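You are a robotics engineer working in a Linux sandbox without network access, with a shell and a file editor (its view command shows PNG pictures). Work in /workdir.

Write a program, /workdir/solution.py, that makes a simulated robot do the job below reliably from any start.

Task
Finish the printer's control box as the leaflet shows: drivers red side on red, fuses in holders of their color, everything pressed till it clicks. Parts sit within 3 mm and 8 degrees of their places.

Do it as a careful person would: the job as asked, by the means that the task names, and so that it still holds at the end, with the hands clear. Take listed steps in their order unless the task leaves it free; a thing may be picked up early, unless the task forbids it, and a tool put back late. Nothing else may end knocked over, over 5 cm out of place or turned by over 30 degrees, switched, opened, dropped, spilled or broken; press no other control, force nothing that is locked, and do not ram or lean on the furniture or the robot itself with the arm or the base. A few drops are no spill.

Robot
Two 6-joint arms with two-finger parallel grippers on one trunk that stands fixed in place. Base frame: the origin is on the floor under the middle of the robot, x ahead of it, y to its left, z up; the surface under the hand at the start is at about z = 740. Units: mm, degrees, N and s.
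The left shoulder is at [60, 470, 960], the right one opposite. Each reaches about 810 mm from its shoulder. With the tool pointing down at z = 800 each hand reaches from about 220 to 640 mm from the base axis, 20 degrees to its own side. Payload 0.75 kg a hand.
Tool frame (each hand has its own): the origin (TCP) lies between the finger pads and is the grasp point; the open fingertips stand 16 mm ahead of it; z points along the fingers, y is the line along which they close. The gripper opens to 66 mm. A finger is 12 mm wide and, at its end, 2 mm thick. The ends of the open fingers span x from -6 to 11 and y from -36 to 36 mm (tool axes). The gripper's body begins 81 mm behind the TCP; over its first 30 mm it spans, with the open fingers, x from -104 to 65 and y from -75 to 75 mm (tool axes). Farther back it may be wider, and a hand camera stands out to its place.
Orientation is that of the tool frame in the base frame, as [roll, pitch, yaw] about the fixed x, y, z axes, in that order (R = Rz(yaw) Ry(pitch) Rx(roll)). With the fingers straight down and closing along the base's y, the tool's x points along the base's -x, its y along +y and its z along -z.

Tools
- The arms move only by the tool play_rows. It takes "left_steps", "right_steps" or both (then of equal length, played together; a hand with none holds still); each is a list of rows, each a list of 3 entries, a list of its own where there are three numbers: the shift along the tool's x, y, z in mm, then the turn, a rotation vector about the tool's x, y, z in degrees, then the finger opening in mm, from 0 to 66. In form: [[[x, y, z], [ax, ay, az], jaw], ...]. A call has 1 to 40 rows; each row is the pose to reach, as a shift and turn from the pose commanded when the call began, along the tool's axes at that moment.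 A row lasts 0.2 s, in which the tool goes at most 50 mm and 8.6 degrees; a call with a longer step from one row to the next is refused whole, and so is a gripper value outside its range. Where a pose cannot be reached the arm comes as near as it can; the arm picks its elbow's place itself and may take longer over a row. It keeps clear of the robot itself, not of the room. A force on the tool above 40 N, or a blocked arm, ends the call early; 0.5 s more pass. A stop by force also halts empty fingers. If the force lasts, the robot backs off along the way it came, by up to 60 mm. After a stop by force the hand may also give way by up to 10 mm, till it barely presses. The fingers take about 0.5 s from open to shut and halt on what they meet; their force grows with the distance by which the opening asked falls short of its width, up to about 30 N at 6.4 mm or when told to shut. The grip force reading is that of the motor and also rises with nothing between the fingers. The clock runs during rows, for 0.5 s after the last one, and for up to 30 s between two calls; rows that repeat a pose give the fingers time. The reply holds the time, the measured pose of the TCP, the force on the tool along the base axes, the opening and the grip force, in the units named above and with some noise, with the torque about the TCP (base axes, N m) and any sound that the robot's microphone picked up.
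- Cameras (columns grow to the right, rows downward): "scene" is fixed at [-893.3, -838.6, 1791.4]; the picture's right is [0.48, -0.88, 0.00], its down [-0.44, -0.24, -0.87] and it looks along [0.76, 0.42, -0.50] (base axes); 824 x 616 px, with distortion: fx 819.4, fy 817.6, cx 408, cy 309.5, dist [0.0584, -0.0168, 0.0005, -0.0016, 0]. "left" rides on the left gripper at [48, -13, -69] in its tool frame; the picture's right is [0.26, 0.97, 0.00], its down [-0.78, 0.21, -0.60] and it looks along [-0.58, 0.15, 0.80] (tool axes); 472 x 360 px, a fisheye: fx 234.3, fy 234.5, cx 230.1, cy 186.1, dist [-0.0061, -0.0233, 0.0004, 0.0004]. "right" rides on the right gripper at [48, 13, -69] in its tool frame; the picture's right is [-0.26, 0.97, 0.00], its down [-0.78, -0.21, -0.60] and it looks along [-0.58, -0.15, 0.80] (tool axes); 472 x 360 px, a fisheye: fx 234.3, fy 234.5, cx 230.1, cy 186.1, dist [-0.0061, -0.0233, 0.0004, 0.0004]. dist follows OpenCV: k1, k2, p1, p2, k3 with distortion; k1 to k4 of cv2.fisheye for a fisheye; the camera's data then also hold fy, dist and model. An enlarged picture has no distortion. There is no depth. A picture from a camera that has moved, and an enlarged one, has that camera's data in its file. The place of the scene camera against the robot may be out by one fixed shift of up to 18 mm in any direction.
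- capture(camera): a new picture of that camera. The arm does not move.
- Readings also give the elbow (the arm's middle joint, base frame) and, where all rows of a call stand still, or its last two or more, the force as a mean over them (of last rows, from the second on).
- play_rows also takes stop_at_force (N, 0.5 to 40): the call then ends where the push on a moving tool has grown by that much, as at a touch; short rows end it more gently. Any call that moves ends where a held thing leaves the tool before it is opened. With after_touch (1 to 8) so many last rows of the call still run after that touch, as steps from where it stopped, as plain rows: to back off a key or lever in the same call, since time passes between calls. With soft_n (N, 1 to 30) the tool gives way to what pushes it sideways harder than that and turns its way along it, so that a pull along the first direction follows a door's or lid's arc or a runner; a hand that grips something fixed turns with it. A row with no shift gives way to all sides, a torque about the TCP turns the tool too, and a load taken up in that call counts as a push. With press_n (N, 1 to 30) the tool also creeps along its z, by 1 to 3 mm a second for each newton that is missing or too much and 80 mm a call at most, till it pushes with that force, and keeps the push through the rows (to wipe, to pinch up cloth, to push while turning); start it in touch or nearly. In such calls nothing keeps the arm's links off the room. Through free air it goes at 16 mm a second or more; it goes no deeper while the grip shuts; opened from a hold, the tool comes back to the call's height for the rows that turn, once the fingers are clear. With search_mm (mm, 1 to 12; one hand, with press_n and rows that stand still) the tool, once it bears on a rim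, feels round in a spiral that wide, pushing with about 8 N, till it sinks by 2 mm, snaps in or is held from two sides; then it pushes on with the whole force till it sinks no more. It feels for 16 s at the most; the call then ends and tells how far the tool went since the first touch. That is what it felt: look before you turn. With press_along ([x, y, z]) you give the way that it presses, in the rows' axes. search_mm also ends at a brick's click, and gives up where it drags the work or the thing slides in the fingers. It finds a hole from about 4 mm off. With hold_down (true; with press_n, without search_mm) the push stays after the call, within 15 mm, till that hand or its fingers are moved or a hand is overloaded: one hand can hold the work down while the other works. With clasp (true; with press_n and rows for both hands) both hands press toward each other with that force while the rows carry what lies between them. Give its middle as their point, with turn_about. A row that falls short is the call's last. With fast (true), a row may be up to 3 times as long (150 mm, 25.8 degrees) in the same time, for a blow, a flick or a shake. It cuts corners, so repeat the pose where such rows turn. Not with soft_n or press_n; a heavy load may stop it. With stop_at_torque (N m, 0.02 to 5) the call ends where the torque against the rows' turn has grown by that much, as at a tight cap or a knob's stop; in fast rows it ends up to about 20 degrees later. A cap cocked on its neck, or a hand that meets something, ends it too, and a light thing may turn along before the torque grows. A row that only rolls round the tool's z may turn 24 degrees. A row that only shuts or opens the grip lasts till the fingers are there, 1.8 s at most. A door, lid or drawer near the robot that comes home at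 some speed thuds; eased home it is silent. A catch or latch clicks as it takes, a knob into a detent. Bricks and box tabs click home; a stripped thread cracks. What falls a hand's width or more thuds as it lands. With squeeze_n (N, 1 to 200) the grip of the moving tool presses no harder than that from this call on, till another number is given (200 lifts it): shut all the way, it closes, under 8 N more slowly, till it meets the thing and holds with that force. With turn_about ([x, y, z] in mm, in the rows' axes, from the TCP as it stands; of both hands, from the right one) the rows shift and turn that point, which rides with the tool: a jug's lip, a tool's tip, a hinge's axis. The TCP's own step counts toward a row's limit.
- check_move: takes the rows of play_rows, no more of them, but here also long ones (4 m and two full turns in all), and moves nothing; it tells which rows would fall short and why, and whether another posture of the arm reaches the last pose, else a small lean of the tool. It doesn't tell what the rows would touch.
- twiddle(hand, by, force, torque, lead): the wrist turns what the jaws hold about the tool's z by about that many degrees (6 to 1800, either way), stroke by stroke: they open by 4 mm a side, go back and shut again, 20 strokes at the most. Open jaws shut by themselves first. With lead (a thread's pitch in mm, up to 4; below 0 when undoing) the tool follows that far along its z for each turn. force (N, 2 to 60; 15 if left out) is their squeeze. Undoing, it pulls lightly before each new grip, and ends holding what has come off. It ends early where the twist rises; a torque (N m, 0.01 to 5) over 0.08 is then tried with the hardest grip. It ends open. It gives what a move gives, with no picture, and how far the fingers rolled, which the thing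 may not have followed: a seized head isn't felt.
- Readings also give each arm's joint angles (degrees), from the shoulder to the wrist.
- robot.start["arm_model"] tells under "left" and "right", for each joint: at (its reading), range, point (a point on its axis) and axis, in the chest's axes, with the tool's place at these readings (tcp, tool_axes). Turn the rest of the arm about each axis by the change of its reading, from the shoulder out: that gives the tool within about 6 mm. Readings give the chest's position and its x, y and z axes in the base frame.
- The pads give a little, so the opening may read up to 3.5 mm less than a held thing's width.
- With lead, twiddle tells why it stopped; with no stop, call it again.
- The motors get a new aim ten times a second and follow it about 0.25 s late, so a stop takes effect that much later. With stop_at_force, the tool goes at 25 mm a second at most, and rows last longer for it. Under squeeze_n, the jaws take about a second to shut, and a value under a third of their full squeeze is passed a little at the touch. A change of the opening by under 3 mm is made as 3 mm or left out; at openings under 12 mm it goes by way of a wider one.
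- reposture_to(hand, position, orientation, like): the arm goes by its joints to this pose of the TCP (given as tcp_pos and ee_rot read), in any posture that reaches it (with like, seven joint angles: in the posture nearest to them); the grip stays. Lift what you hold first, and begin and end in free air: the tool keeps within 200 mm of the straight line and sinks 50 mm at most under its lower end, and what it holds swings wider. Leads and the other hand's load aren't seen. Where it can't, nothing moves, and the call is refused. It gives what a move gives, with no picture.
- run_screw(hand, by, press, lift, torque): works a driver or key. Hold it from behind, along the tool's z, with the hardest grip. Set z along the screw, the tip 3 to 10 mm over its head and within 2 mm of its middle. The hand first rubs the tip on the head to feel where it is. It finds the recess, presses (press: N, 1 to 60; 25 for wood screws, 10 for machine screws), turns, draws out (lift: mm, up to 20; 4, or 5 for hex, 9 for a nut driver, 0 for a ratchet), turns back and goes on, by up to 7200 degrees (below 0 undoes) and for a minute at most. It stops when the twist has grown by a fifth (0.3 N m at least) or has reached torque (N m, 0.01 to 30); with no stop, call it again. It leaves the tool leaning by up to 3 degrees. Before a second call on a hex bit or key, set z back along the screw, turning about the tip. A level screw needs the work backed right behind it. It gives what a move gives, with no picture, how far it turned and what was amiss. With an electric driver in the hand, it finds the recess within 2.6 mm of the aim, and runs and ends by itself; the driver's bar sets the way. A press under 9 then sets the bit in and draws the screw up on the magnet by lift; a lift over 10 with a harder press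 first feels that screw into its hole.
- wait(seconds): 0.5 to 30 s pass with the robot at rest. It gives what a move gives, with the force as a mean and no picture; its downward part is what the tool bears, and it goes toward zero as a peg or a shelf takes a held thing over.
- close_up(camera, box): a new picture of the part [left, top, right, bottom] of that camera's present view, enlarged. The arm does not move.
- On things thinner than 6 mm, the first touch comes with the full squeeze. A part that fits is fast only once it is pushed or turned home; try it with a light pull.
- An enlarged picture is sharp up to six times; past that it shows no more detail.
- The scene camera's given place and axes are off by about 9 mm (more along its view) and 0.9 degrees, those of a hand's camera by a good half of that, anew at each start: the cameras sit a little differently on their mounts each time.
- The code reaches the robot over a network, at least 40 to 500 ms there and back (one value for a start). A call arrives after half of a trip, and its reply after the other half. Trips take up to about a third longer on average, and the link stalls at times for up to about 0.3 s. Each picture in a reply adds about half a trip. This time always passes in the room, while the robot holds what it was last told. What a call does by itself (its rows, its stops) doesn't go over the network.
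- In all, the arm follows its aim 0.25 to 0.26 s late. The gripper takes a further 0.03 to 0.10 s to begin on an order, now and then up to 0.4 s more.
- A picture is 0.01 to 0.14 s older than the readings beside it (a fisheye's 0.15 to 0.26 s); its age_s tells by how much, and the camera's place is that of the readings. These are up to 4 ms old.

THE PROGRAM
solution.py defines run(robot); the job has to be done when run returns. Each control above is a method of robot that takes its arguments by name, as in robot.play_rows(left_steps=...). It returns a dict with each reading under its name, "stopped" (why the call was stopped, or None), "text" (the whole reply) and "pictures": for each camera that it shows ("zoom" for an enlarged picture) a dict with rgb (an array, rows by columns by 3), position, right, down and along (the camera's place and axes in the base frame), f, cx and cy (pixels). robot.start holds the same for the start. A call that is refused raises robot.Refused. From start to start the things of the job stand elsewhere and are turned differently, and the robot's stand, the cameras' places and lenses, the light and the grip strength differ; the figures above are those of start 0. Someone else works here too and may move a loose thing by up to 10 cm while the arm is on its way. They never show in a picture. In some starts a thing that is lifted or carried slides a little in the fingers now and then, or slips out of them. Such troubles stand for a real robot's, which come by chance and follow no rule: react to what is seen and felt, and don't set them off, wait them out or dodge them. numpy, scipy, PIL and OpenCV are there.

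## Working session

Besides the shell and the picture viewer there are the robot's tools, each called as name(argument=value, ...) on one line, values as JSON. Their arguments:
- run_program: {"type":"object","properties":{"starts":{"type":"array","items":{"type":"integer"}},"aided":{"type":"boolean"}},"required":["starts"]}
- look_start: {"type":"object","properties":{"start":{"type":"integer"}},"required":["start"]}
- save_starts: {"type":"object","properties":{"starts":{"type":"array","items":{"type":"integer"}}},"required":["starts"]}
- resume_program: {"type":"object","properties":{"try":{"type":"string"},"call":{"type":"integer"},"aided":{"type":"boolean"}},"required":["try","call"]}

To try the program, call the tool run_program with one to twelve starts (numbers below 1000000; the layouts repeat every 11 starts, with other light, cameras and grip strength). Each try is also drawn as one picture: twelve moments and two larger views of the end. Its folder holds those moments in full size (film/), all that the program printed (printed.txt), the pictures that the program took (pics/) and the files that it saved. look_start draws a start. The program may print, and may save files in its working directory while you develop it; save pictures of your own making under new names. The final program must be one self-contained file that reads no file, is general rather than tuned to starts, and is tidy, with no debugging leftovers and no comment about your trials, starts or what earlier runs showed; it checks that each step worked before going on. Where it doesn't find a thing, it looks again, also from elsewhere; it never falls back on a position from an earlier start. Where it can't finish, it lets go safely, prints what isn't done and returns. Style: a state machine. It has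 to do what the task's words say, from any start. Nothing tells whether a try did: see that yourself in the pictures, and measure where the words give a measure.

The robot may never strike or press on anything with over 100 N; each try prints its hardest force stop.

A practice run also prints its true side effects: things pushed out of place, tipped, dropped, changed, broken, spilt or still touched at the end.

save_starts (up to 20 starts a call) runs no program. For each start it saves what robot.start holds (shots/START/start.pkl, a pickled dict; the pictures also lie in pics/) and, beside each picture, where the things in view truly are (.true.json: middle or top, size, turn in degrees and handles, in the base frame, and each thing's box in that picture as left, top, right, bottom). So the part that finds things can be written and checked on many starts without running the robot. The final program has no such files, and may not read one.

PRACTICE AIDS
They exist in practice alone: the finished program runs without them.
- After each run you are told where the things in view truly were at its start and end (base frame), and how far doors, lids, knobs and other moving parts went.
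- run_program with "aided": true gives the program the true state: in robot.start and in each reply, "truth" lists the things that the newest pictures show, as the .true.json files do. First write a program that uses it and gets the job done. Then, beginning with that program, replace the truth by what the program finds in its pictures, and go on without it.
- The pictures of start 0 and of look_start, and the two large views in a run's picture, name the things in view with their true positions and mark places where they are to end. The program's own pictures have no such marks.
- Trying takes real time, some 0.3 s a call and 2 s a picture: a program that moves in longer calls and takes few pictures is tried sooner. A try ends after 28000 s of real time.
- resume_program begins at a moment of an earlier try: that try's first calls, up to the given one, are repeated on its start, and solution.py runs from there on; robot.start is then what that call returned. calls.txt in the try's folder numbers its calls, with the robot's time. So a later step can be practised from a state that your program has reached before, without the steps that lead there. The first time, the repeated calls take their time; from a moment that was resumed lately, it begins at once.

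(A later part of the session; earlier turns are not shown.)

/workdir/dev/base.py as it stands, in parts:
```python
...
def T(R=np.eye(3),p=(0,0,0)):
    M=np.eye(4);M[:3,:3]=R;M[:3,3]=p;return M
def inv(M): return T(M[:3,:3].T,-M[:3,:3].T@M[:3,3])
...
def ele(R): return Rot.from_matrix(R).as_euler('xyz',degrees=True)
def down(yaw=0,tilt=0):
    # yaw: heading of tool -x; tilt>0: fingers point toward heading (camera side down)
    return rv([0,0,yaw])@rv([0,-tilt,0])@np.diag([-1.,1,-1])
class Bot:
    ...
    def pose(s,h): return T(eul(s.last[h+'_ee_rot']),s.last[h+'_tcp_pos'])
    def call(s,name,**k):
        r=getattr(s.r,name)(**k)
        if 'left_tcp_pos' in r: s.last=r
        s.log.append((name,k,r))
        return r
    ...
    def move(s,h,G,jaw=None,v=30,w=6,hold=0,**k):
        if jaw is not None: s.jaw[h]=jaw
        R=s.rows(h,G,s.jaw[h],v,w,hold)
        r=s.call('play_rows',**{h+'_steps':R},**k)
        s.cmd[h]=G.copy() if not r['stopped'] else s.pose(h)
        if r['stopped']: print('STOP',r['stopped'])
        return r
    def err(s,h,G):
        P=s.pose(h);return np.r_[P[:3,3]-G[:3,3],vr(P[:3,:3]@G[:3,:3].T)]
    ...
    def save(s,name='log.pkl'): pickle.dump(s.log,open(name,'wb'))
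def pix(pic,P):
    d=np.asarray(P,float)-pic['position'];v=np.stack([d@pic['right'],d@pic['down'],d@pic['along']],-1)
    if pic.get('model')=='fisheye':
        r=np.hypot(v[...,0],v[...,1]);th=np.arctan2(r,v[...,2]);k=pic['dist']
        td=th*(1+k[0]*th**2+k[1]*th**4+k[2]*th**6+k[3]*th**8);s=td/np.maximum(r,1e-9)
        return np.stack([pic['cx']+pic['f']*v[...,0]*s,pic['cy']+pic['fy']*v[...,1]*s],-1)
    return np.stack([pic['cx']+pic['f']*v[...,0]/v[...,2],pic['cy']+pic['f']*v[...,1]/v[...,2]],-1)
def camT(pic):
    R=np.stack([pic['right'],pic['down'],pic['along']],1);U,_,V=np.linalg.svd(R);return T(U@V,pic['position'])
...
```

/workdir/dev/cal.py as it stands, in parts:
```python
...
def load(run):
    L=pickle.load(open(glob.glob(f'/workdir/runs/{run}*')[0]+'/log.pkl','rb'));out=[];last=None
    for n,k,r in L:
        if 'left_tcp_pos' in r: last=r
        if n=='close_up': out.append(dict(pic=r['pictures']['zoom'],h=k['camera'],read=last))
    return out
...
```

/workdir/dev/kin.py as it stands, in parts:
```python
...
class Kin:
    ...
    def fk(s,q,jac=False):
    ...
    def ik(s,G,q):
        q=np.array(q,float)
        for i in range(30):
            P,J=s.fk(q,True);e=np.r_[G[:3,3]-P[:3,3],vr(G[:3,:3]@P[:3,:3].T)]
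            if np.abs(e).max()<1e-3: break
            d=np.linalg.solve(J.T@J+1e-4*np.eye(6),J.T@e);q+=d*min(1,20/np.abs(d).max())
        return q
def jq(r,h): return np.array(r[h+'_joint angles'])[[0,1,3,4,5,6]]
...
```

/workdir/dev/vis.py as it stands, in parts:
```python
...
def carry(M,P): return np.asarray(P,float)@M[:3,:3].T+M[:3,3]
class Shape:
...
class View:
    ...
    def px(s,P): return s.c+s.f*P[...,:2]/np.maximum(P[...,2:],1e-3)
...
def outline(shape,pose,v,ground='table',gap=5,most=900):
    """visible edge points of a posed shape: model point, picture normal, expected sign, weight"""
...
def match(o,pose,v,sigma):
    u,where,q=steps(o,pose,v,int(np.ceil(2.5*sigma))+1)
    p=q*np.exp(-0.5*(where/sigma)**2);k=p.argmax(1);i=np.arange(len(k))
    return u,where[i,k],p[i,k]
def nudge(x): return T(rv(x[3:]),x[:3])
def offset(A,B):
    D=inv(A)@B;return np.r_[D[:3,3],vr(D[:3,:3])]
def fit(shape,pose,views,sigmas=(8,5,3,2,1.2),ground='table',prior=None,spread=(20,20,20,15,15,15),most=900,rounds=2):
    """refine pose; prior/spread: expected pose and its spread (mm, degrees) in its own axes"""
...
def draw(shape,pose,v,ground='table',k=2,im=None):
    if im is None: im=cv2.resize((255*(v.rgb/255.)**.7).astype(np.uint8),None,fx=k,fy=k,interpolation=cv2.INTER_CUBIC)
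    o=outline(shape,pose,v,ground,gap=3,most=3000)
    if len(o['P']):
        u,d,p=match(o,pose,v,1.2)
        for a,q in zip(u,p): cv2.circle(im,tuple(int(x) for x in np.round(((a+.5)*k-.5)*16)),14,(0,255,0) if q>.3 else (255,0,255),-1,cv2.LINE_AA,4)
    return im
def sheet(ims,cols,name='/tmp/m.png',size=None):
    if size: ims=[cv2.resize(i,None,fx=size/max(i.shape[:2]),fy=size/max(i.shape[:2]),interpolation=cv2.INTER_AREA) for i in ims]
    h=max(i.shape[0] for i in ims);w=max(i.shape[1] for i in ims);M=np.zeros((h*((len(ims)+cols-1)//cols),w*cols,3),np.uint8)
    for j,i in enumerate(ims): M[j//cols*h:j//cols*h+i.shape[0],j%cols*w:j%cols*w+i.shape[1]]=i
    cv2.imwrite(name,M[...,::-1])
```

View /tmp/m.png

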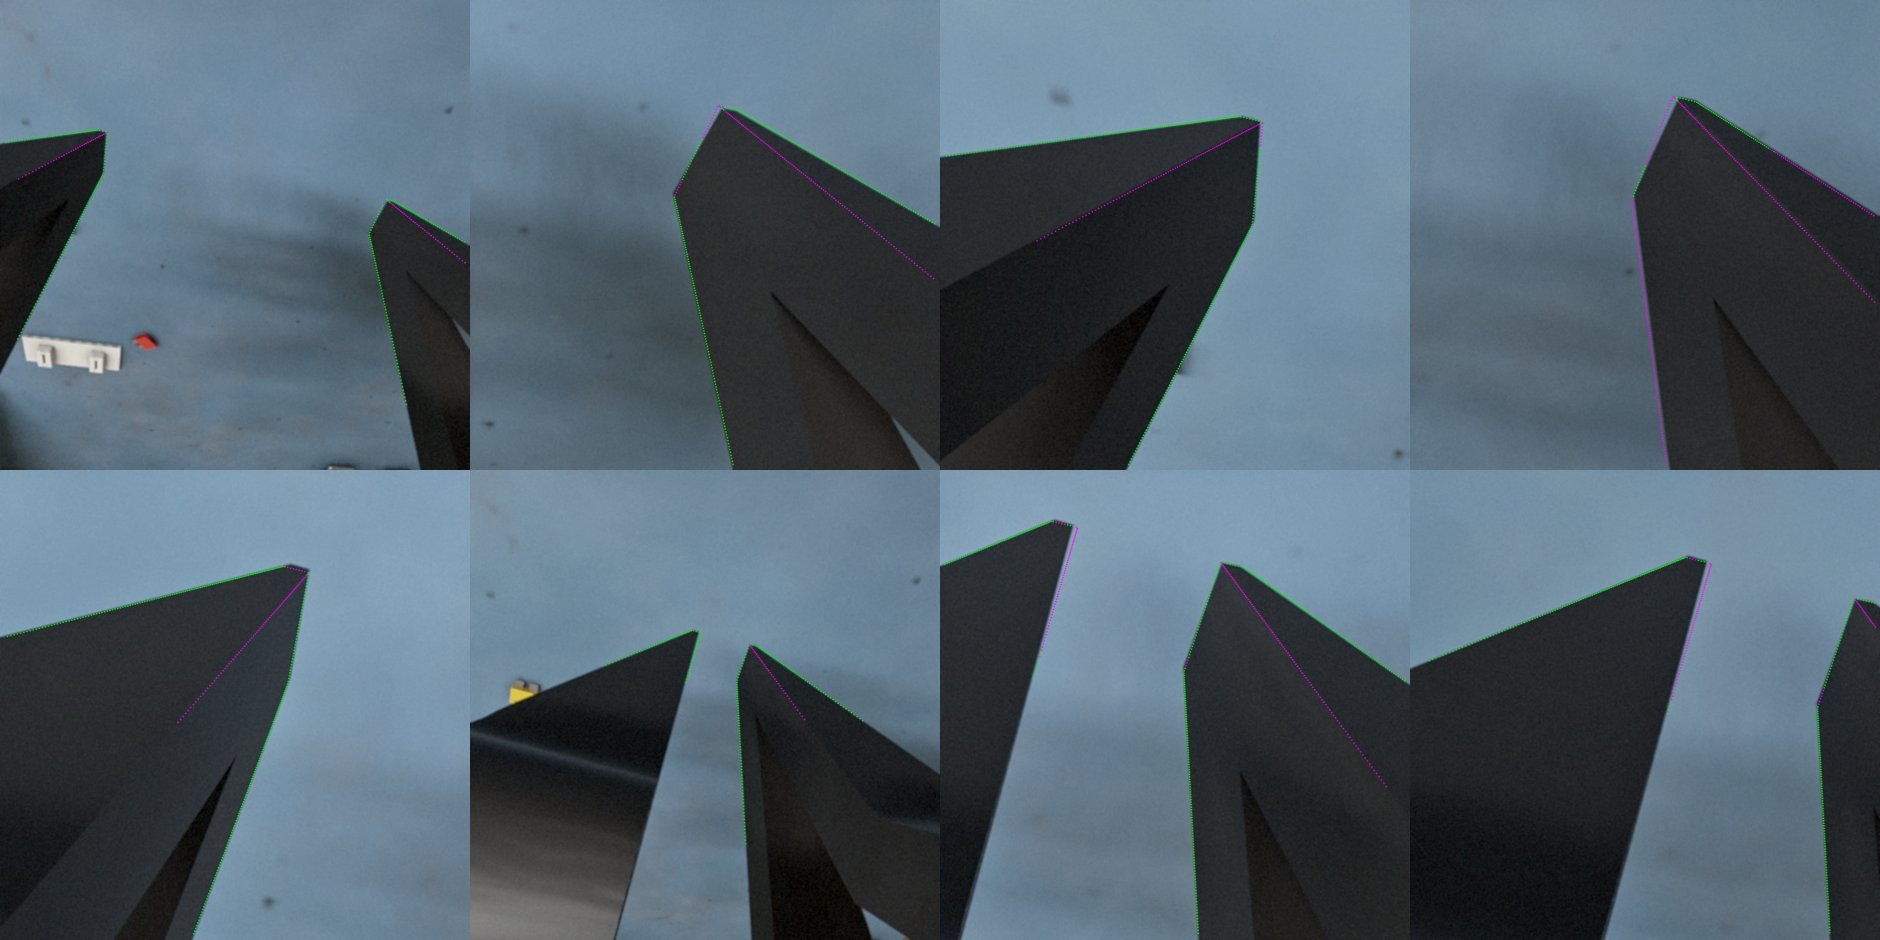

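```bash
cd /workdir; cat > /tmp/a.py <<'E'
import sys,json;sys.path.insert(0,'/workdir/dev')
from cal import *
def fingers(p,o):
    S=[]
    for s in (1,-1):
        ring=lambda x0,x1,x2,x3,y0,y1,z:[(x0,s*(o/2+y0),z),(x1,s*(o/2+y0),z),(x2,s*(o/2+y1),z),(x3,s*(o/2+y1),z)]
        S.append((np.array([ring(p['X0'],p['X1'],p['X1'],p['X0'],p['Y0'],p['Y1'],-24),ring(p['x0'],p['x1'],p['x1'],p['x0'],p['y0'],p['y1'],16)],float),'black'))
        S.append((np.array([ring(p['X0']-8,p['X1']+8,p['X1']+8,p['X0']-8,p['Y0']-1,p['Y1']+6,-60),ring(p['X0']-1,p['X1']+1,p['X1']+1,p['X0']-1,p['Y0']-1,p['Y1']+1,-22)],float),'hidden'))
    return Shape(S)
A=load('007');D=A[:15];V=[];O=[]
for d in D:
    V.append(View(d['pic'],inv(pose(d['read'],'left'))@camT(d['pic'])));O.append(d['read']['left_grip_width'])
W=[View(A[i]['pic'],inv(pose(A[i]['read'],'left'))@camT(A[i]['pic'])) for i in (15,17,19)]
par=dict(x0=-5,x1=5,y0=0,y1=1.7,X0=-17,X1=17,Y0=1,Y1=14)
keys=[k for k in par if k!='x1']
S=fingers(par,30);P=[]
for v in W:
    best=None
    for dx in (-16,-8,0,8,16):
      for dy in (-16,-8,0,8,16):
        for dz in (-10,0,10):
          r=fit(S,T(p=[dx,dy,dz]),[v],(15,10,6,3),spread=(6,6,6,2,2,2),most=100,rounds=1)
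          if best is None or r[1]>best[1]:best=r
    print(best[1],offset(np.eye(4),best[0]));P.append(best[0])
x=np.r_[[par[k] for k in keys],3.7,2.3,-3.8,0,0,0,np.concatenate([offset(np.eye(4),p) for p in P])];x0=x.copy()
def unpack(x):
    p=dict(par);p.update(zip(keys,x));n=len(keys)
    return p,[(fingers(p,o),nudge(x[n:n+6]),v) for o,v in zip(O,V)]+[(fingers(p,30),nudge(x[n+6+6*i:n+12+6*i]),v) for i,v in enumerate(W)]
for sg in (20,15,12,10,8,6,5,4,3,2,1.5):
    p,items=unpack(x);M=[]
    for S,ps,v in items:
        o=outline(S,ps,v,most=150);u,d,q=match(o,ps,v,sg if v in V else max(1.5,sg/2));M.append((o,u+o['n']*d[:,None],np.sqrt(q*np.where(o['w']<1,.5,1))))
    def res(x):
        p,items=unpack(x);R=[]
        for (S,ps,v),(o,u,w) in zip(items,M):
            t=o['t'][:,None];Q=S.edges[o['e'],0]*(1-t)+S.edges[o['e'],1]*t
            R.append(((v.px(carry(inv(v.cam)@ps,Q))-u)*o['n']).sum(1)*w)
        n=len(keys);return np.concatenate(R+[x[n+4:n+5]*100])
    x=least_squares(res,x,max_nfev=3).x
p,items=unpack(x);print({k:round(float(v),2) for k,v in p.items()},x[len(keys):].reshape(-1,6))
sheet([draw(*items[i]) for i in (1,2,7,8,13,15,16,17)],4,size=470)
E
python3 /tmp/a.py
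```

```text
0.32490755261148446 [ 15.83 -14.77   8.67  -0.18   0.07  -0.08]
0.4664543166821342 [  0.85 -14.45  11.38   0.22   0.44  -0.73]
0.47408885229435205 [  0.99 -14.07  11.45   0.32   0.5   -0.78]
{'x0': -4.95, 'x1': 5.0, 'y0': -0.26, 'y1': 1.7, 'X0': -19.9, 'X1': 12.56, 'Y0': 4.0, 'Y1': 19.62} [[  3.85   2.09  -4.07  -0.55  -0.    -0.35]
 [ 27.19 -12.44   5.27   8.93  17.28   9.58]
 [ 14.92 -21.29   5.28   4.78  -1.12   0.21]
 [ 14.63 -20.98   5.86   4.69  -1.11   0.28]]
```

View /tmp/m.png

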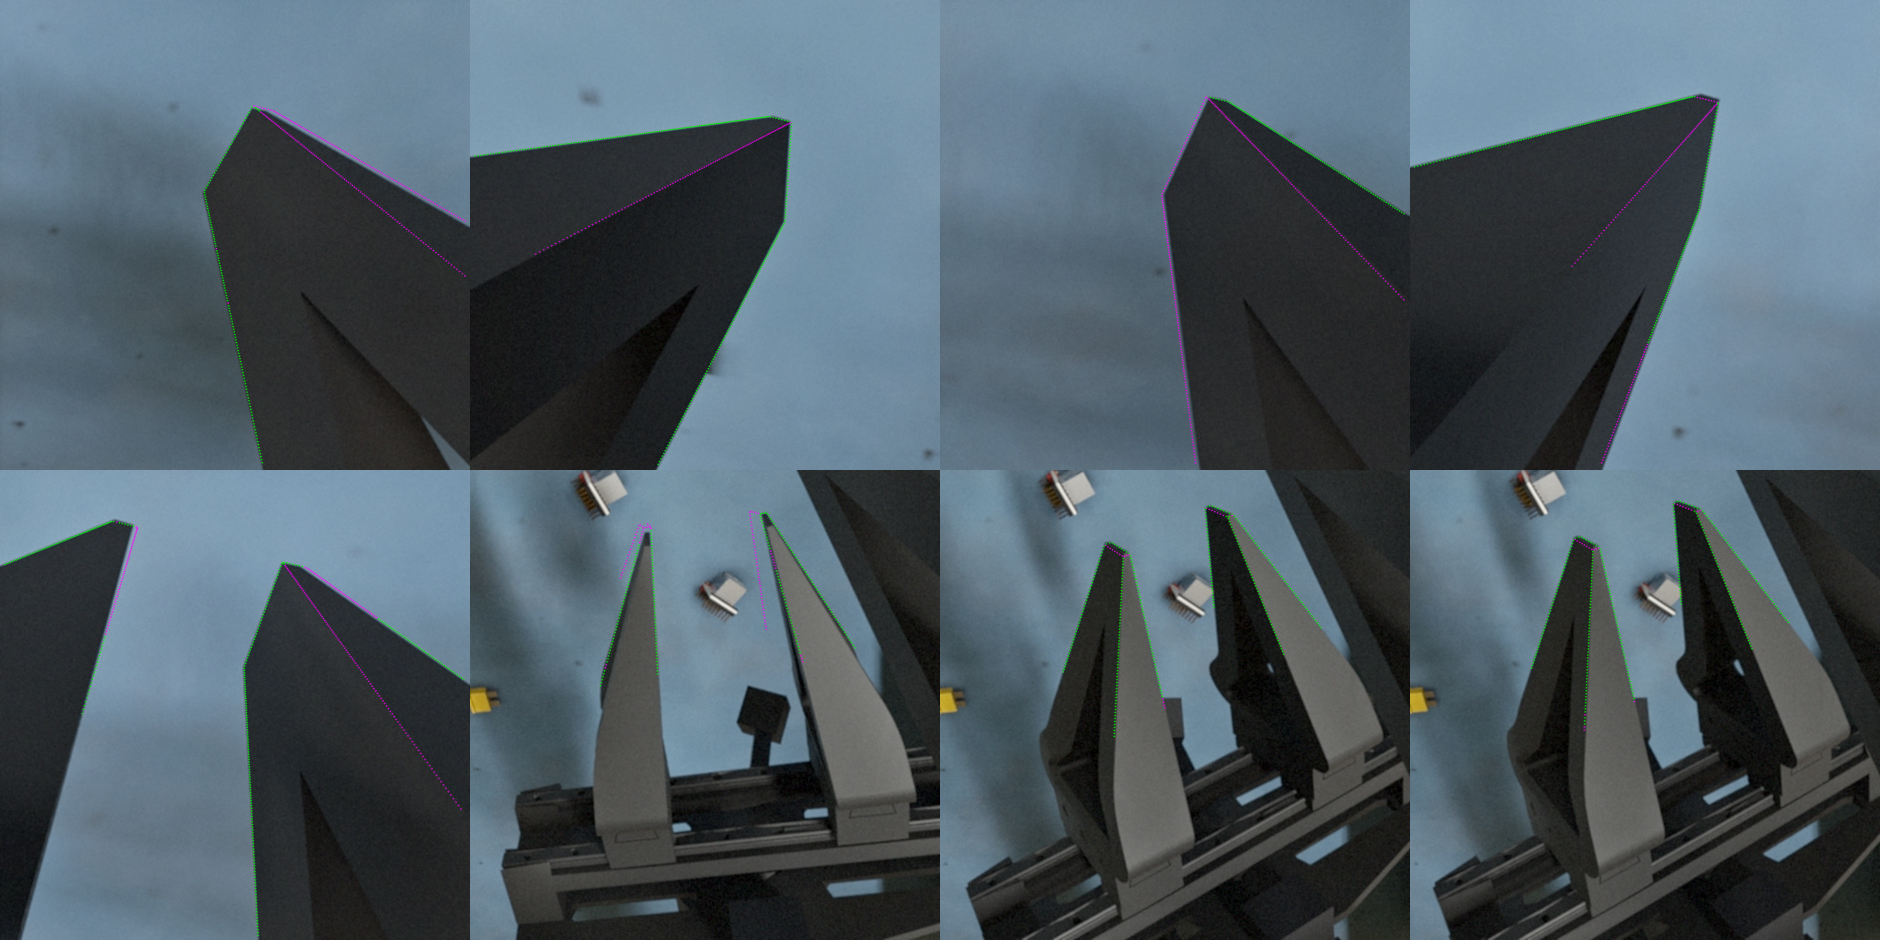

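```bash
cd /workdir; python3 - <<'E'
s=open('/tmp/a.py').read()
s=s.replace("V.append(View(d['pic'],inv(pose(d['read'],'left'))@camT(d['pic'])))","V.append(View(d['pic'],inv(pose(D[0]['read'],'left'))@camT(D[0]['pic'])))")
s=s.replace("for i in (15,17,19)]","for i in (15,17)]")
s=s.replace("par=dict(x0=-5,x1=5,y0=0,y1=1.7,X0=-17,X1=17,Y0=1,Y1=14)","par=dict(x0=-5,x1=5,y0=0,y1=1.7,X0=-19,X1=14,Y0=4,Y1=19,X2=14,X3=-19,o50=0,o36=0,o24=0,o12=0,zz=0)")
s=s.replace("ring(p['X0'],p['X1'],p['X1'],p['X0'],p['Y0'],p['Y1'],-24),ring(p['x0'],p['x1'],p['x1'],p['x0'],p['y0'],p['y1'],16)","ring(p['X0'],p['X1'],p['X2'],p['X3'],p['Y0'],p['Y1'],-24),ring(p['x0'],p['x1'],p['x1'],p['x0'],p['y0'],p['y1'],16)")
s=s.replace("    S=[]\n","    S=[];o=o+p.get('o%d'%round(o),0)\n")
s=s.replace("r=fit(S,T(p=[dx,dy,dz]),[v],(15,10,6,3),spread=(6,6,6,2,2,2)","r=fit(S,T(rv([3,0,0]),[dx/2+8,dy/2-18,dz/2+6]),[v],(15,10,6,3),spread=(6,6,6,2,2,2)")
s=s.replace("[x[n+4:n+5]*100]","[x[n+4:n+5]*100,(x[:n]-x0[:n])*.3,x[n-4:n-3]*0+x[keys.index('o12')]*100]")
s=s.replace("(1,2,7,8,13,15,16,17)","(1,2,7,8,13,12,15,16)")
open('/tmp/a.py','w').write(s)
E
python3 /tmp/a.py
```

```text
0.46144428144171784 [ 19.16 -13.79   6.95   3.39   0.12  -0.1 ]
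0.8109118388723225 [ 17.17 -22.65   4.5    4.17  -0.38  -0.46]
{'x0': -5.14, 'x1': 5.0, 'y0': -0.06, 'y1': 1.39, 'X0': -19.73, 'X1': 17.56, 'Y0': 4.02, 'Y1': 19.56, 'X2': 12.72, 'X3': -20.38, 'o50': 0.06, 'o36': -0.07, 'o24': -0.04, 'o12': -0.0, 'zz': 0.0} [[  3.64   2.25  -3.76  -0.29  -0.    -0.1 ]
 [ 29.07 -12.42   5.22   9.4   17.69  10.06]
 [ 15.29 -21.45   5.31   5.2   -0.25   0.25]]
```

View /tmp/m.png

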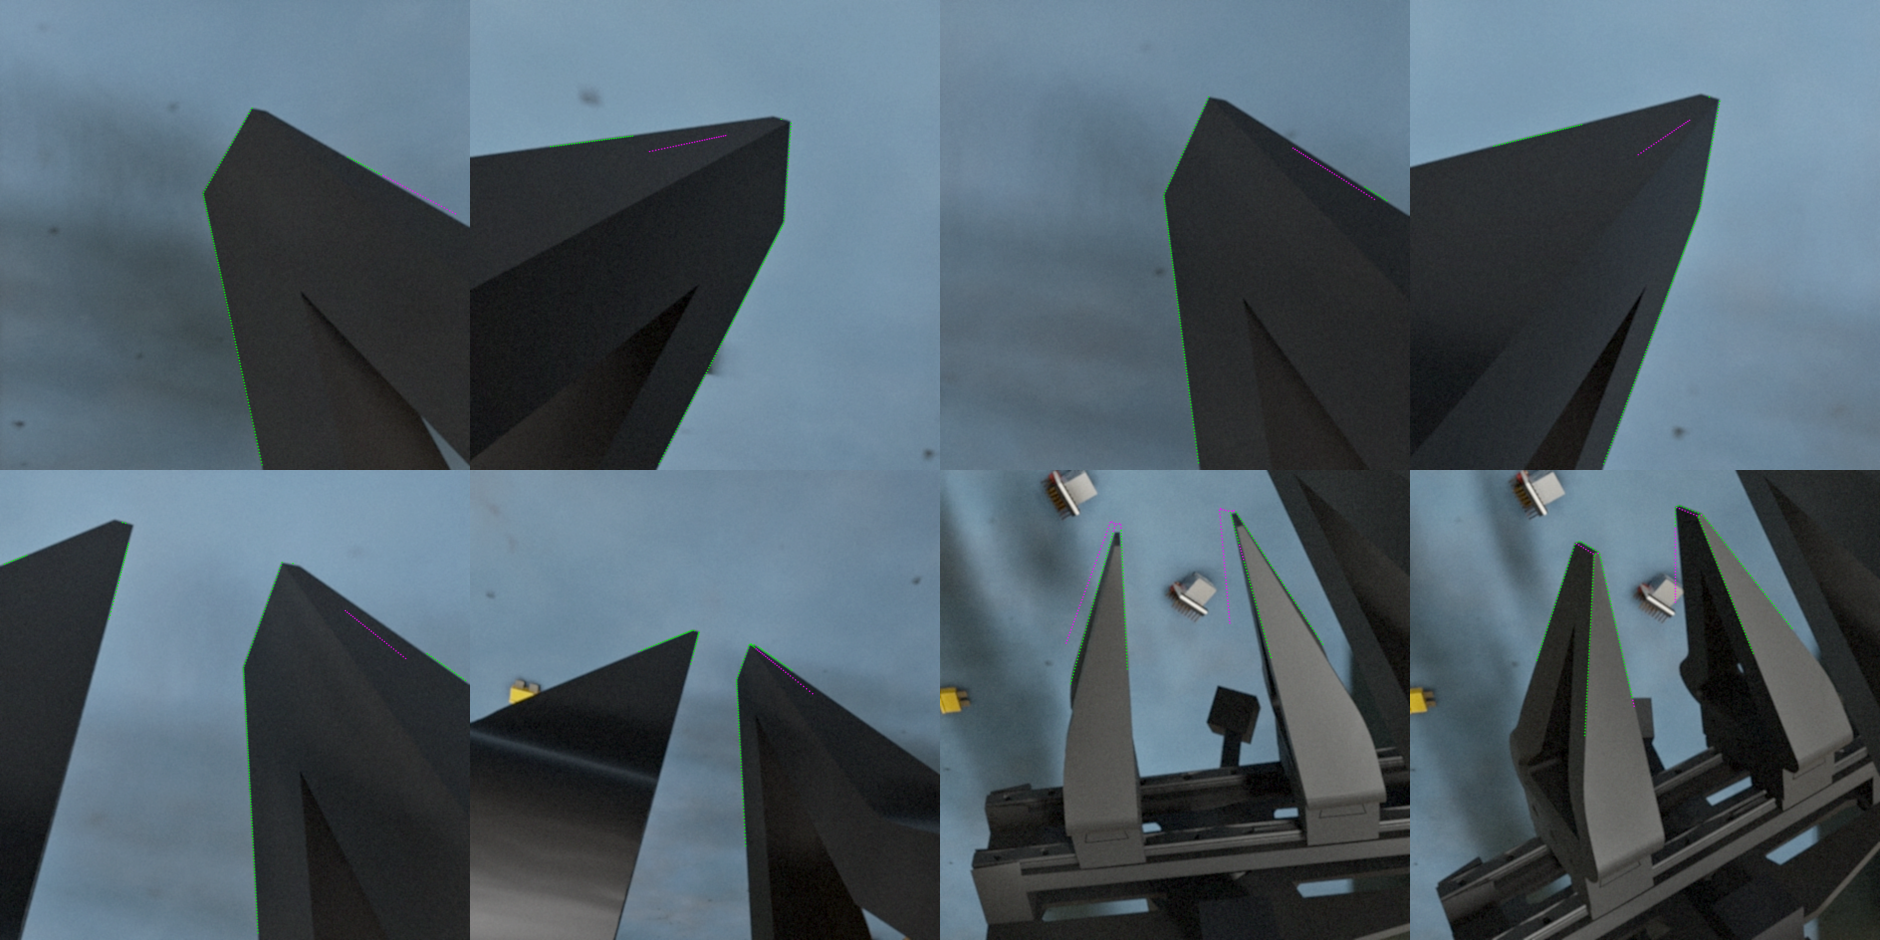

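```bash
cd /workdir; python3 - <<'E'
s=open('/tmp/a.py').read()
s=s.replace("for i in (15,17)]","for i in (17,19)]").replace("p['X2'],p['X3']","p['X1'],p['X0']").replace("X1=14,","X1=12.7,").replace("y1=1.7","y1=1.4").replace("X0=-19,","X0=-19.7,").replace("Y1=19,","Y1=19.6,").replace("(20,15,12,10,8,6,5,4,3,2,1.5)","(6,5,4,3,2,1.5,1.2)").replace("3.7,2.3,-3.8,0,0,0","3.64,2.25,-3.76,-.3,0,-.1")
s=s.replace("(1,2,7,8,13,12,15,16)","(1,2,7,13)").replace("sheet(","print([round(fit(S,ps,[v],(1.2,),spread=[1e-3]*6)[1],2) for S,ps,v in items]);sheet(")
open('/tmp/a.py','w').write(s)
E
python3 /tmp/a.py
```

```text
0.8180141438045512 [ 16.32 -22.01   5.05   4.49  -0.68   0.06]
0.8288876338782263 [ 15.51 -21.45   5.81   4.55  -0.6    0.23]
{'x0': -5.02, 'x1': 5.0, 'y0': -0.06, 'y1': 1.6, 'X0': -19.59, 'X1': 12.76, 'Y0': 4.03, 'Y1': 19.35, 'X2': 14.0, 'X3': -19.0, 'o50': 0.07, 'o36': -0.06, 'o24': -0.03, 'o12': -0.0, 'zz': 0.0} [[  3.55   2.25  -3.71  -0.33  -0.    -0.02]
 [ 15.14 -21.42   5.39   4.93  -0.55   0.4 ]
 [ 14.76 -21.06   6.01   4.85  -0.51   0.49]]
[np.float64(0.79), np.float64(0.76), np.float64(0.79), np.float64(0.81), np.float64(0.78), np.float64(0.76), np.float64(0.81), np.float64(0.77), np.float64(0.76), np.float64(0.78), np.float64(0.77), np.float64(0.75), np.float64(0.8), np.float64(0.82), np.float64(0.88), np.float64(0.8), np.float64(0.81)]
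```

View /tmp/m.png

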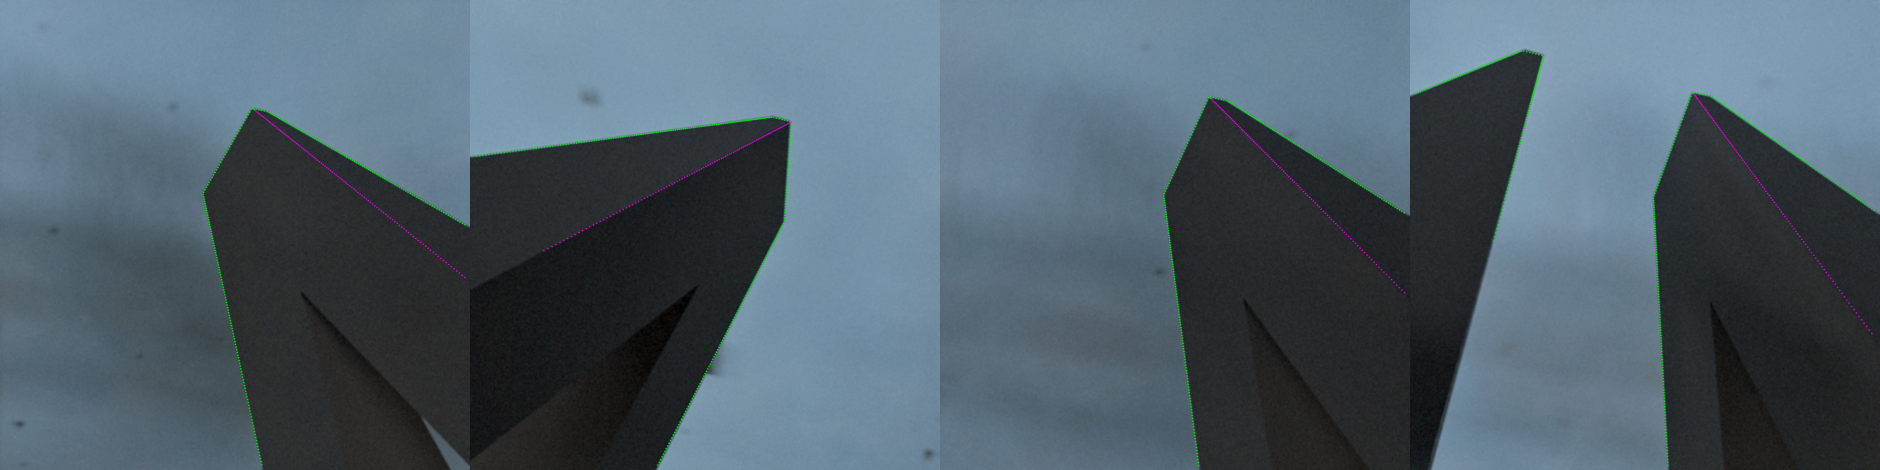

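save_starts(starts=[11,12,13,14,15,16,17,18,19,20,21,22,23,24,25,26,27,28,29,30])

```text
shots/11: start.pkl, pics/000_scene.true.json, pics/000_right.true.json, pics/000_left.true.json
shots/12: start.pkl, pics/000_scene.true.json, pics/000_right.true.json, pics/000_left.true.json
shots/13: start.pkl, pics/000_scene.true.json, pics/000_right.true.json, pics/000_left.true.json
shots/14: start.pkl, pics/000_scene.true.json, pics/000_right.true.json, pics/000_left.true.json
shots/15: start.pkl, pics/000_scene.true.json, pics/000_right.true.json, pics/000_left.true.json
shots/16: start.pkl, pics/000_scene.true.json, pics/000_right.true.json, pics/000_left.true.json
shots/17: start.pkl, pics/000_scene.true.json, pics/000_right.true.json, pics/000_left.true.json
shots/18: start.pkl, pics/000_scene.true.json, pics/000_right.true.json, pics/000_left.true.json
shots/19: start.pkl, pics/000_scene.true.json, pics/000_right.true.json, pics/000_left.true.json
shots/20: start.pkl, pics/000_scene.true.json, pics/000_right.true.json, pics/000_left.true.json
shots/21: start.pkl, pics/000_scene.true.json, pics/000_right.true.json, pics/000_left.true.json
shots/22: start.pkl, pics/000_scene.true.json, pics/000_right.true.json, pics/000_left.true.json
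shots/23: start.pkl, pics/000_scene.true.json, pics/000_right.true.json, pics/000_left.true.json
shots/24: start.pkl, pics/000_scene.true.json, pics/000_right.true.json, pics/000_left.true.json
shots/25: start.pkl, pics/000_scene.true.json, pics/000_right.true.json, pics/000_left.true.json
shots/26: start.pkl, pics/000_scene.true.json, pics/000_right.true.json, pics/000_left.true.json
shots/27: start.pkl, pics/000_scene.true.json, pics/000_right.true.json, pics/000_left.true.json
shots/28: start.pkl, pics/000_scene.true.json, pics/000_right.true.json, pics/000_left.true.json
shots/29: start.pkl, pics/000_scene.true.json, pics/000_right.true.json, pics/000_left.true.json
shots/30: start.pkl, pics/000_scene.true.json, pics/000_right.true.json, pics/000_left.true.json
```

```bash
cd /workdir
cat >> dev/vis.py <<'E'
def unfish(pic,f=260,size=(640,520),c=None):
    c=np.array(size)/2 if c is None else np.array(c,float)
    X,Y=np.meshgrid((np.arange(size[0])+.5-c[0])/f,(np.arange(size[1])+.5-c[1])/f)
    u=(pix(pic,carry(camT(pic),np.stack([X,Y,np.ones_like(X)],-1)))-.5).astype(np.float32)
    q={k:v for k,v in pic.items() if k not in('model','dist')};q.update(f=f,cx=c[0],cy=c[1],rgb=cv2.remap(pic['rgb'],u[...,0],u[...,1],cv2.INTER_CUBIC));return q
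def fingers(o,pad=0,colour='black'):
    S=[]
    for s in (1,-1):
        ring=lambda x0,x1,y0,y1,z:[(x0-pad,s*(o/2+y0-pad),z),(x1+pad,s*(o/2+y0-pad),z),(x1+pad,s*(o/2+y1+pad),z),(x0-pad,s*(o/2+y1+pad),z)]
        S.append((np.array([ring(-19.6,12.76,4.03,19.35,-40),ring(-5,5,-.06,1.6,pad)],float),colour))
        S.append((np.array([ring(-28,21,3,25,-76),ring(-20.6,13.8,3,20.4,-38)],float),'hidden'))
    return S
E
cat > /tmp/a.py <<'E'
import sys,json;sys.path.insert(0,'/workdir/dev')
from cal import *
S=Shape(fingers(66));A=[]
for s in range(31):
    st=pickle.load(open(f'/workdir/shots/{s}/start.pkl','rb'));row=[]
    for h in('left','right'):
        p=st['pictures'][h];C=inv(pose(st,h))@camT(p);v=View(unfish(p),C);best=None
        for dx in (-4,4):
            for dy in (-4,4):
                r=fit(S,T(p=[3.5+dx,dy,16]),[v],(12,8,5,3,2,1.2),'any',prior=T(p=[3.5,0,16]),spread=(6,6,6,.7,.7,.7),most=200)
                if best is None or r[1]>best[1]:best=r
        x=offset(np.eye(4),best[0]);A.append(x);row+=[round(best[1],2),x,C[:3,3].round(0),p['f'],int(p['rgb'].mean())]
    t=json.load(open(f'/workdir/shots/{s}/pics/000_scene.true.json'))['things']
    if s%3==0 or s in(11,22): print(s,*row,[(a['centre'][:2],a['yaw']) for a in t if a['name']=='control box'],st['pictures']['scene']['position'])
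A=np.array(A);print(A.mean(0),A.std(0),np.median(A,0),np.abs(A-A.mean(0)).max(0))
ims=[pickle.load(open(f'/workdir/shots/{s}/start.pkl','rb'))['pictures'][h]['rgb'] for s in range(11,23) for h in('left','right')]
sheet(ims,6,size=310)
E
python3 /tmp/a.py
```

```text
0 0.79 [ 5.4  -8.35 15.92  0.41  0.28  0.06] [ 48. -13. -69.] 234.3 78 0.79 [ 4.66 -2.3  25.87 -0.   -0.16 -0.21] [ 48.  13. -69.] 234.3 81 [([620.0, -102.0], 90.0)] [-893.3 -838.6 1791.4]
3 0.84 [ 0.79 -7.32 18.98 -0.29  0.08  0.63] [ 48. -13. -69.] 234.3 117 0.78 [-0.88 -1.12 21.39 -0.25 -0.19  0.2 ] [ 48.  12. -69.] 234.3 111 [([531.0, -99.0], 75.0)] [  -69.1 -1053.3  1728.3]
6 0.81 [ 6.34 -1.21 11.36  0.07 -0.18 -0.12] [ 48. -13. -69.] 234.3 95 0.8 [ 9.84 -3.17 12.15  0.05  0.   -0.42] [ 47.  12. -69.] 234.3 100 [([391.0, -71.0], -35.0)] [ -79.7 -997.6 1534.9]
9 0.82 [ 5.54 -3.42  6.05  0.45 -0.27 -0.58] [ 48. -13. -69.] 234.3 86 0.82 [ 8.89  2.67  5.9  -0.11  0.15 -0.34] [ 47.  13. -69.] 234.3 87 [([568.0, -65.0], -53.0)] [-102.2  -12.6 1491.1]
11 0.78 [ 0.66 -2.5  22.11 -0.   -0.04 -0.08] [ 48. -12. -69.] 234.3 71 0.79 [ 5.13  2.58 15.1  -0.11  0.03 -0.49] [ 47.  13. -69.] 234.3 93 [([620.0, -102.0], 90.0)] [ -135.6 -1101.6  1541. ]
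12 0.7 [11.   -0.05  9.21  0.06 -0.24  0.2 ] [ 48. -12. -69.] 234.3 72 0.79 [-1.56  2.22 21.45  0.25  0.14 -0.67] [ 48.  13. -69.] 234.3 88 [([394.0, -30.0], 90.0)] [-1032.1  -902.   2299.1]
15 0.79 [-2.54  4.5  24.36  0.08 -0.01  0.2 ] [ 48. -13. -69.] 234.3 85 0.77 [ 1.53  1.58 17.63 -0.01 -0.01 -0.4 ] [ 48.  12. -69.] 234.3 94 [([555.0, -6.0], -7.0)] [ -817.6 -2644.1  2243.1]
18 0.78 [ 1.84  3.67 12.45  0.12 -0.57 -0.16] [ 48. -13. -69.] 234.3 94 0.81 [14.7   3.39 11.04  0.1  -0.35 -0.49] [ 48.  14. -69.] 234.3 94 [([596.0, 125.0], 160.0)] [ -376.3 -2022.5  2012. ]
21 0.8 [ 3.9  -2.81 12.09  0.32 -0.48  0.07] [ 48. -13. -69.] 234.3 83 0.78 [-4.31 -2.51 18.24  0.42 -0.17 -0.33] [ 47.  13. -69.] 234.3 92 [([631.0, -68.0], 17.0)] [-1178.1 -1498.5  2113.5]
22 0.83 [ 4.75 -1.36 24.58  0.25  0.25 -0.02] [ 48. -13. -69.] 234.3 97 0.78 [ 4.69  0.3  17.56  0.39  0.16 -0.77] [ 48.  12. -69.] 234.3 107 [([620.0, -102.0], 90.0)] [ -152.3 -1393.1  1812.9]
24 0.84 [ 6.81  1.85 12.06  0.1  -0.01  0.02] [ 48. -13. -69.] 234.3 89 0.67 [ 0.09  1.77 17.04  0.08 -0.08 -0.25] [ 48.  13. -68.] 234.3 98 [([547.0, 0.0], -90.0)] [-1201.   -722.   1773.8]
27 0.73 [ 0.61 -5.41 13.93 -0.1  -0.16  0.29] [ 48. -13. -69.] 234.3 113 0.73 [ 2.86  1.5  21.32  0.15  0.11 -0.41] [ 48.  12. -69.] 234.3 130 [([477.0, 75.0], -99.0)] [-107.8   11.3 1482.6]
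30 0.74 [ 1.41  0.44 21.15  0.19 -0.27  0.04] [ 48. -13. -69.] 234.3 77 0.75 [ 0.86 -4.57 21.53 -0.33  0.01  0.05] [ 48.  13. -69.] 234.3 87 [([538.0, 22.0], 7.0)] [-1612.5 -1700.4  2180.4]
[ 3.07  0.02 16.98  0.04 -0.1  -0.06] [4.48 3.51 5.26 0.22 0.2  0.37] [ 2.7   0.27 16.58  0.06 -0.09 -0.02] [12.67  8.37 12.33  0.51  0.49  1.43]
```

View /tmp/m.png

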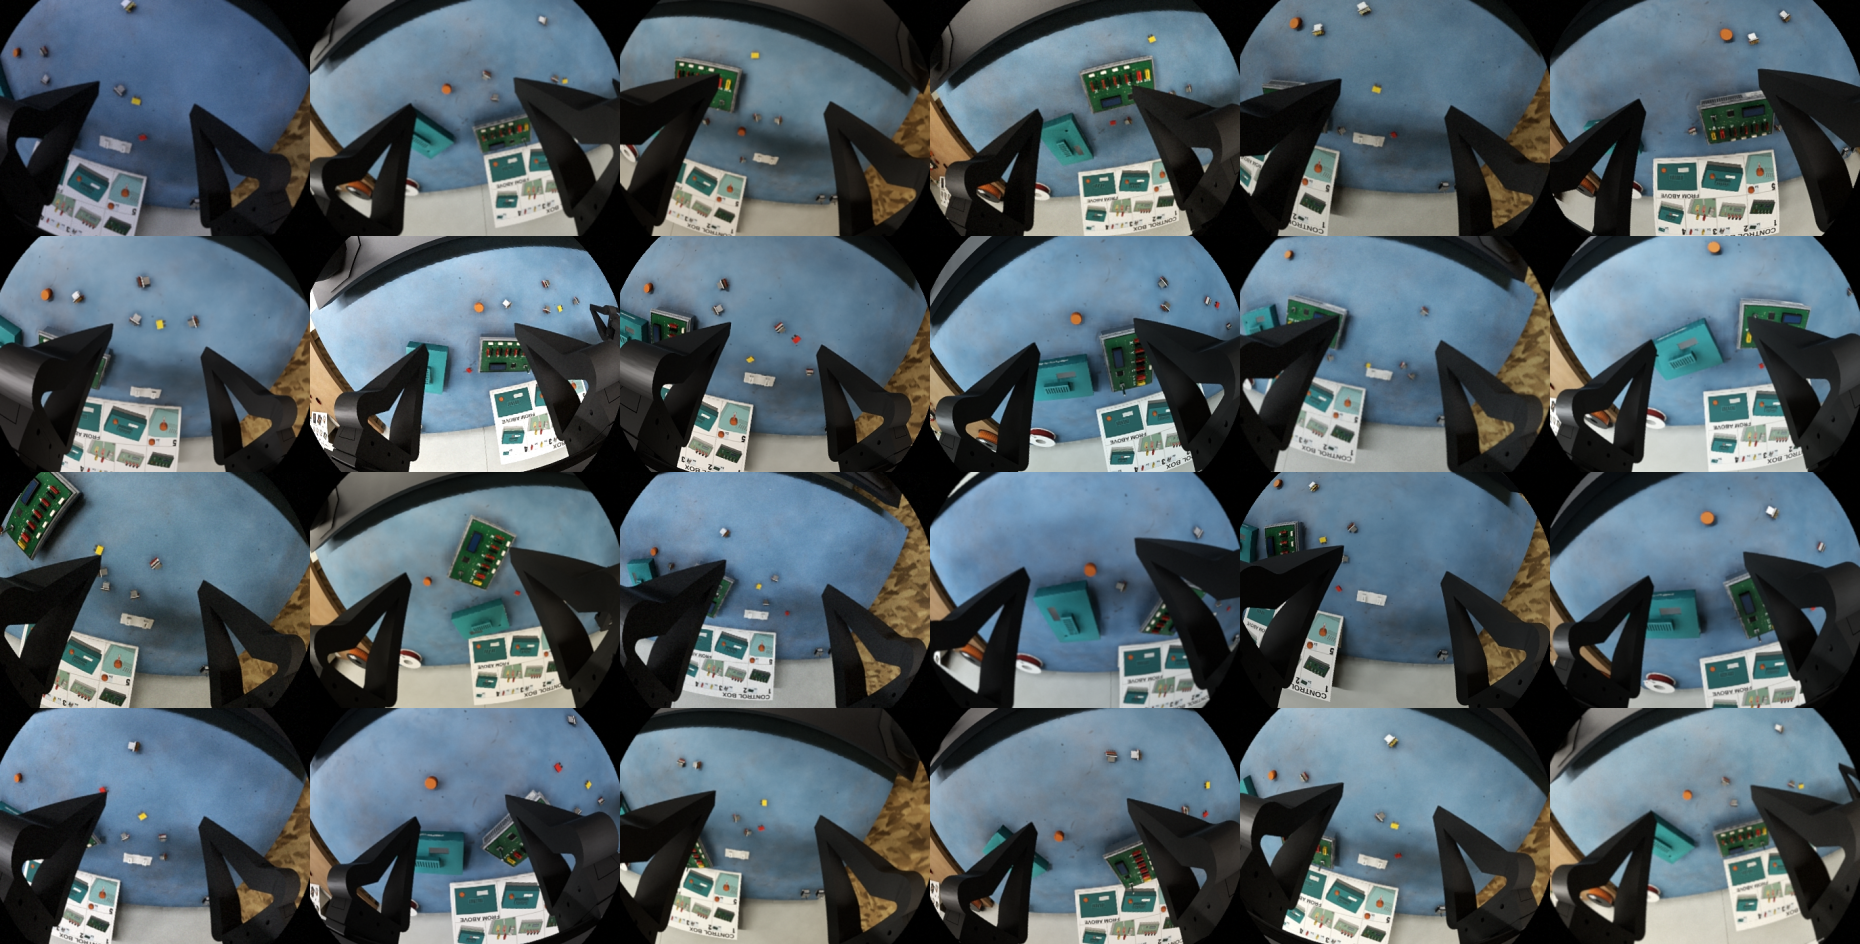

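```bash
cd /workdir
cat > solution.py <<'E'
import sys; sys.path.insert(0,'/workdir/dev')
from kin import *
def run(robot):
    b=Bot(robot);h='right';K=Kin(robot.start,h)
    b.move('left',T(down(0),[300,300,1000]))
    G=T(down(20),[330,-250,830]);b.move(h,G)
    c=K.ik(G,jq(b.last,h))
    def step(c):
        r=b.move(h,K.fk(c));return K.ik(b.pose(h),c)
    for j,(st,n) in enumerate([(.1,9),(.2,9),(.15,9),(.1,9),(.1,8),(.2,6)]):
        out=[]
        for d in [1]*n+[-1]*(2*n)+[1]*n:
            c[j]+=d*st;q=step(c);out.append(q[j]-c[j])
        print(j,np.array(out))
    t=time.time()
    r=b.call('reposture_to',hand=h,position=[330,-250,800],orientation=ele(down(20)).tolist(),like=b.last['right_joint angles']);print(r['text'][:600],r.keys(),time.time()-t)
    b.cmd[h]=T(down(20),[330,-250,800]);print(b.err(h,b.cmd[h]))
    r=b.call('check_move',right_steps=[[[0,0,10],[0,0,0],0],[[-400,0,10],[0,0,0],0]]);print(r)
    b.move(h,T(down(20),[330,-250,780]),jaw=0,hold=3)
    r=b.call('play_rows',right_steps=[[[0,0,2*i],[0,0,0],0] for i in range(1,25)],stop_at_force=4);print({k:v for k,v in r.items() if 'left' not in k and k not in('truth','text')},r['text'][:200])
    r=b.call('play_rows',right_steps=[[[0,0,0],[0,0,0],0]]*3);print(r['right_tcp_pos'],r['right_wrist_force'])
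    r=b.call('play_rows',right_steps=[[[0,0,-20],[0,0,0],0]]*2);print(r['right_tcp_pos'],r['right_wrist_force'])
    r=b.call('play_rows',right_steps=[[[0,0,0],[0,0,0],0]]*20,press_n=5);print({k:v for k,v in r.items() if 'left' not in k and k not in('truth','text')},r['text'][:200])
    r=b.call('play_rows',right_steps=[[[0,0,0],[0,0,0],0]]*3);print(r['right_tcp_pos'],r['right_wrist_force'])
    r=b.call('play_rows',right_steps=[[[0,0,0],[0,0,0],0]]*20,press_n=25);print(r['right_tcp_pos'],r['right_ee_rot'],r['right_wrist_force'],r['stopped'])
    r=b.call('play_rows',right_steps=[[[0,0,0],[0,0,0],0]]*3);print(r['right_tcp_pos'],r['right_wrist_force'])
    r=b.call('play_rows',right_steps=[[[0,0,-30],[0,0,0],0]]*2);print(r['right_tcp_pos'],r['right_wrist_force'])
    b.save()
E
```

```text
(no output)
```

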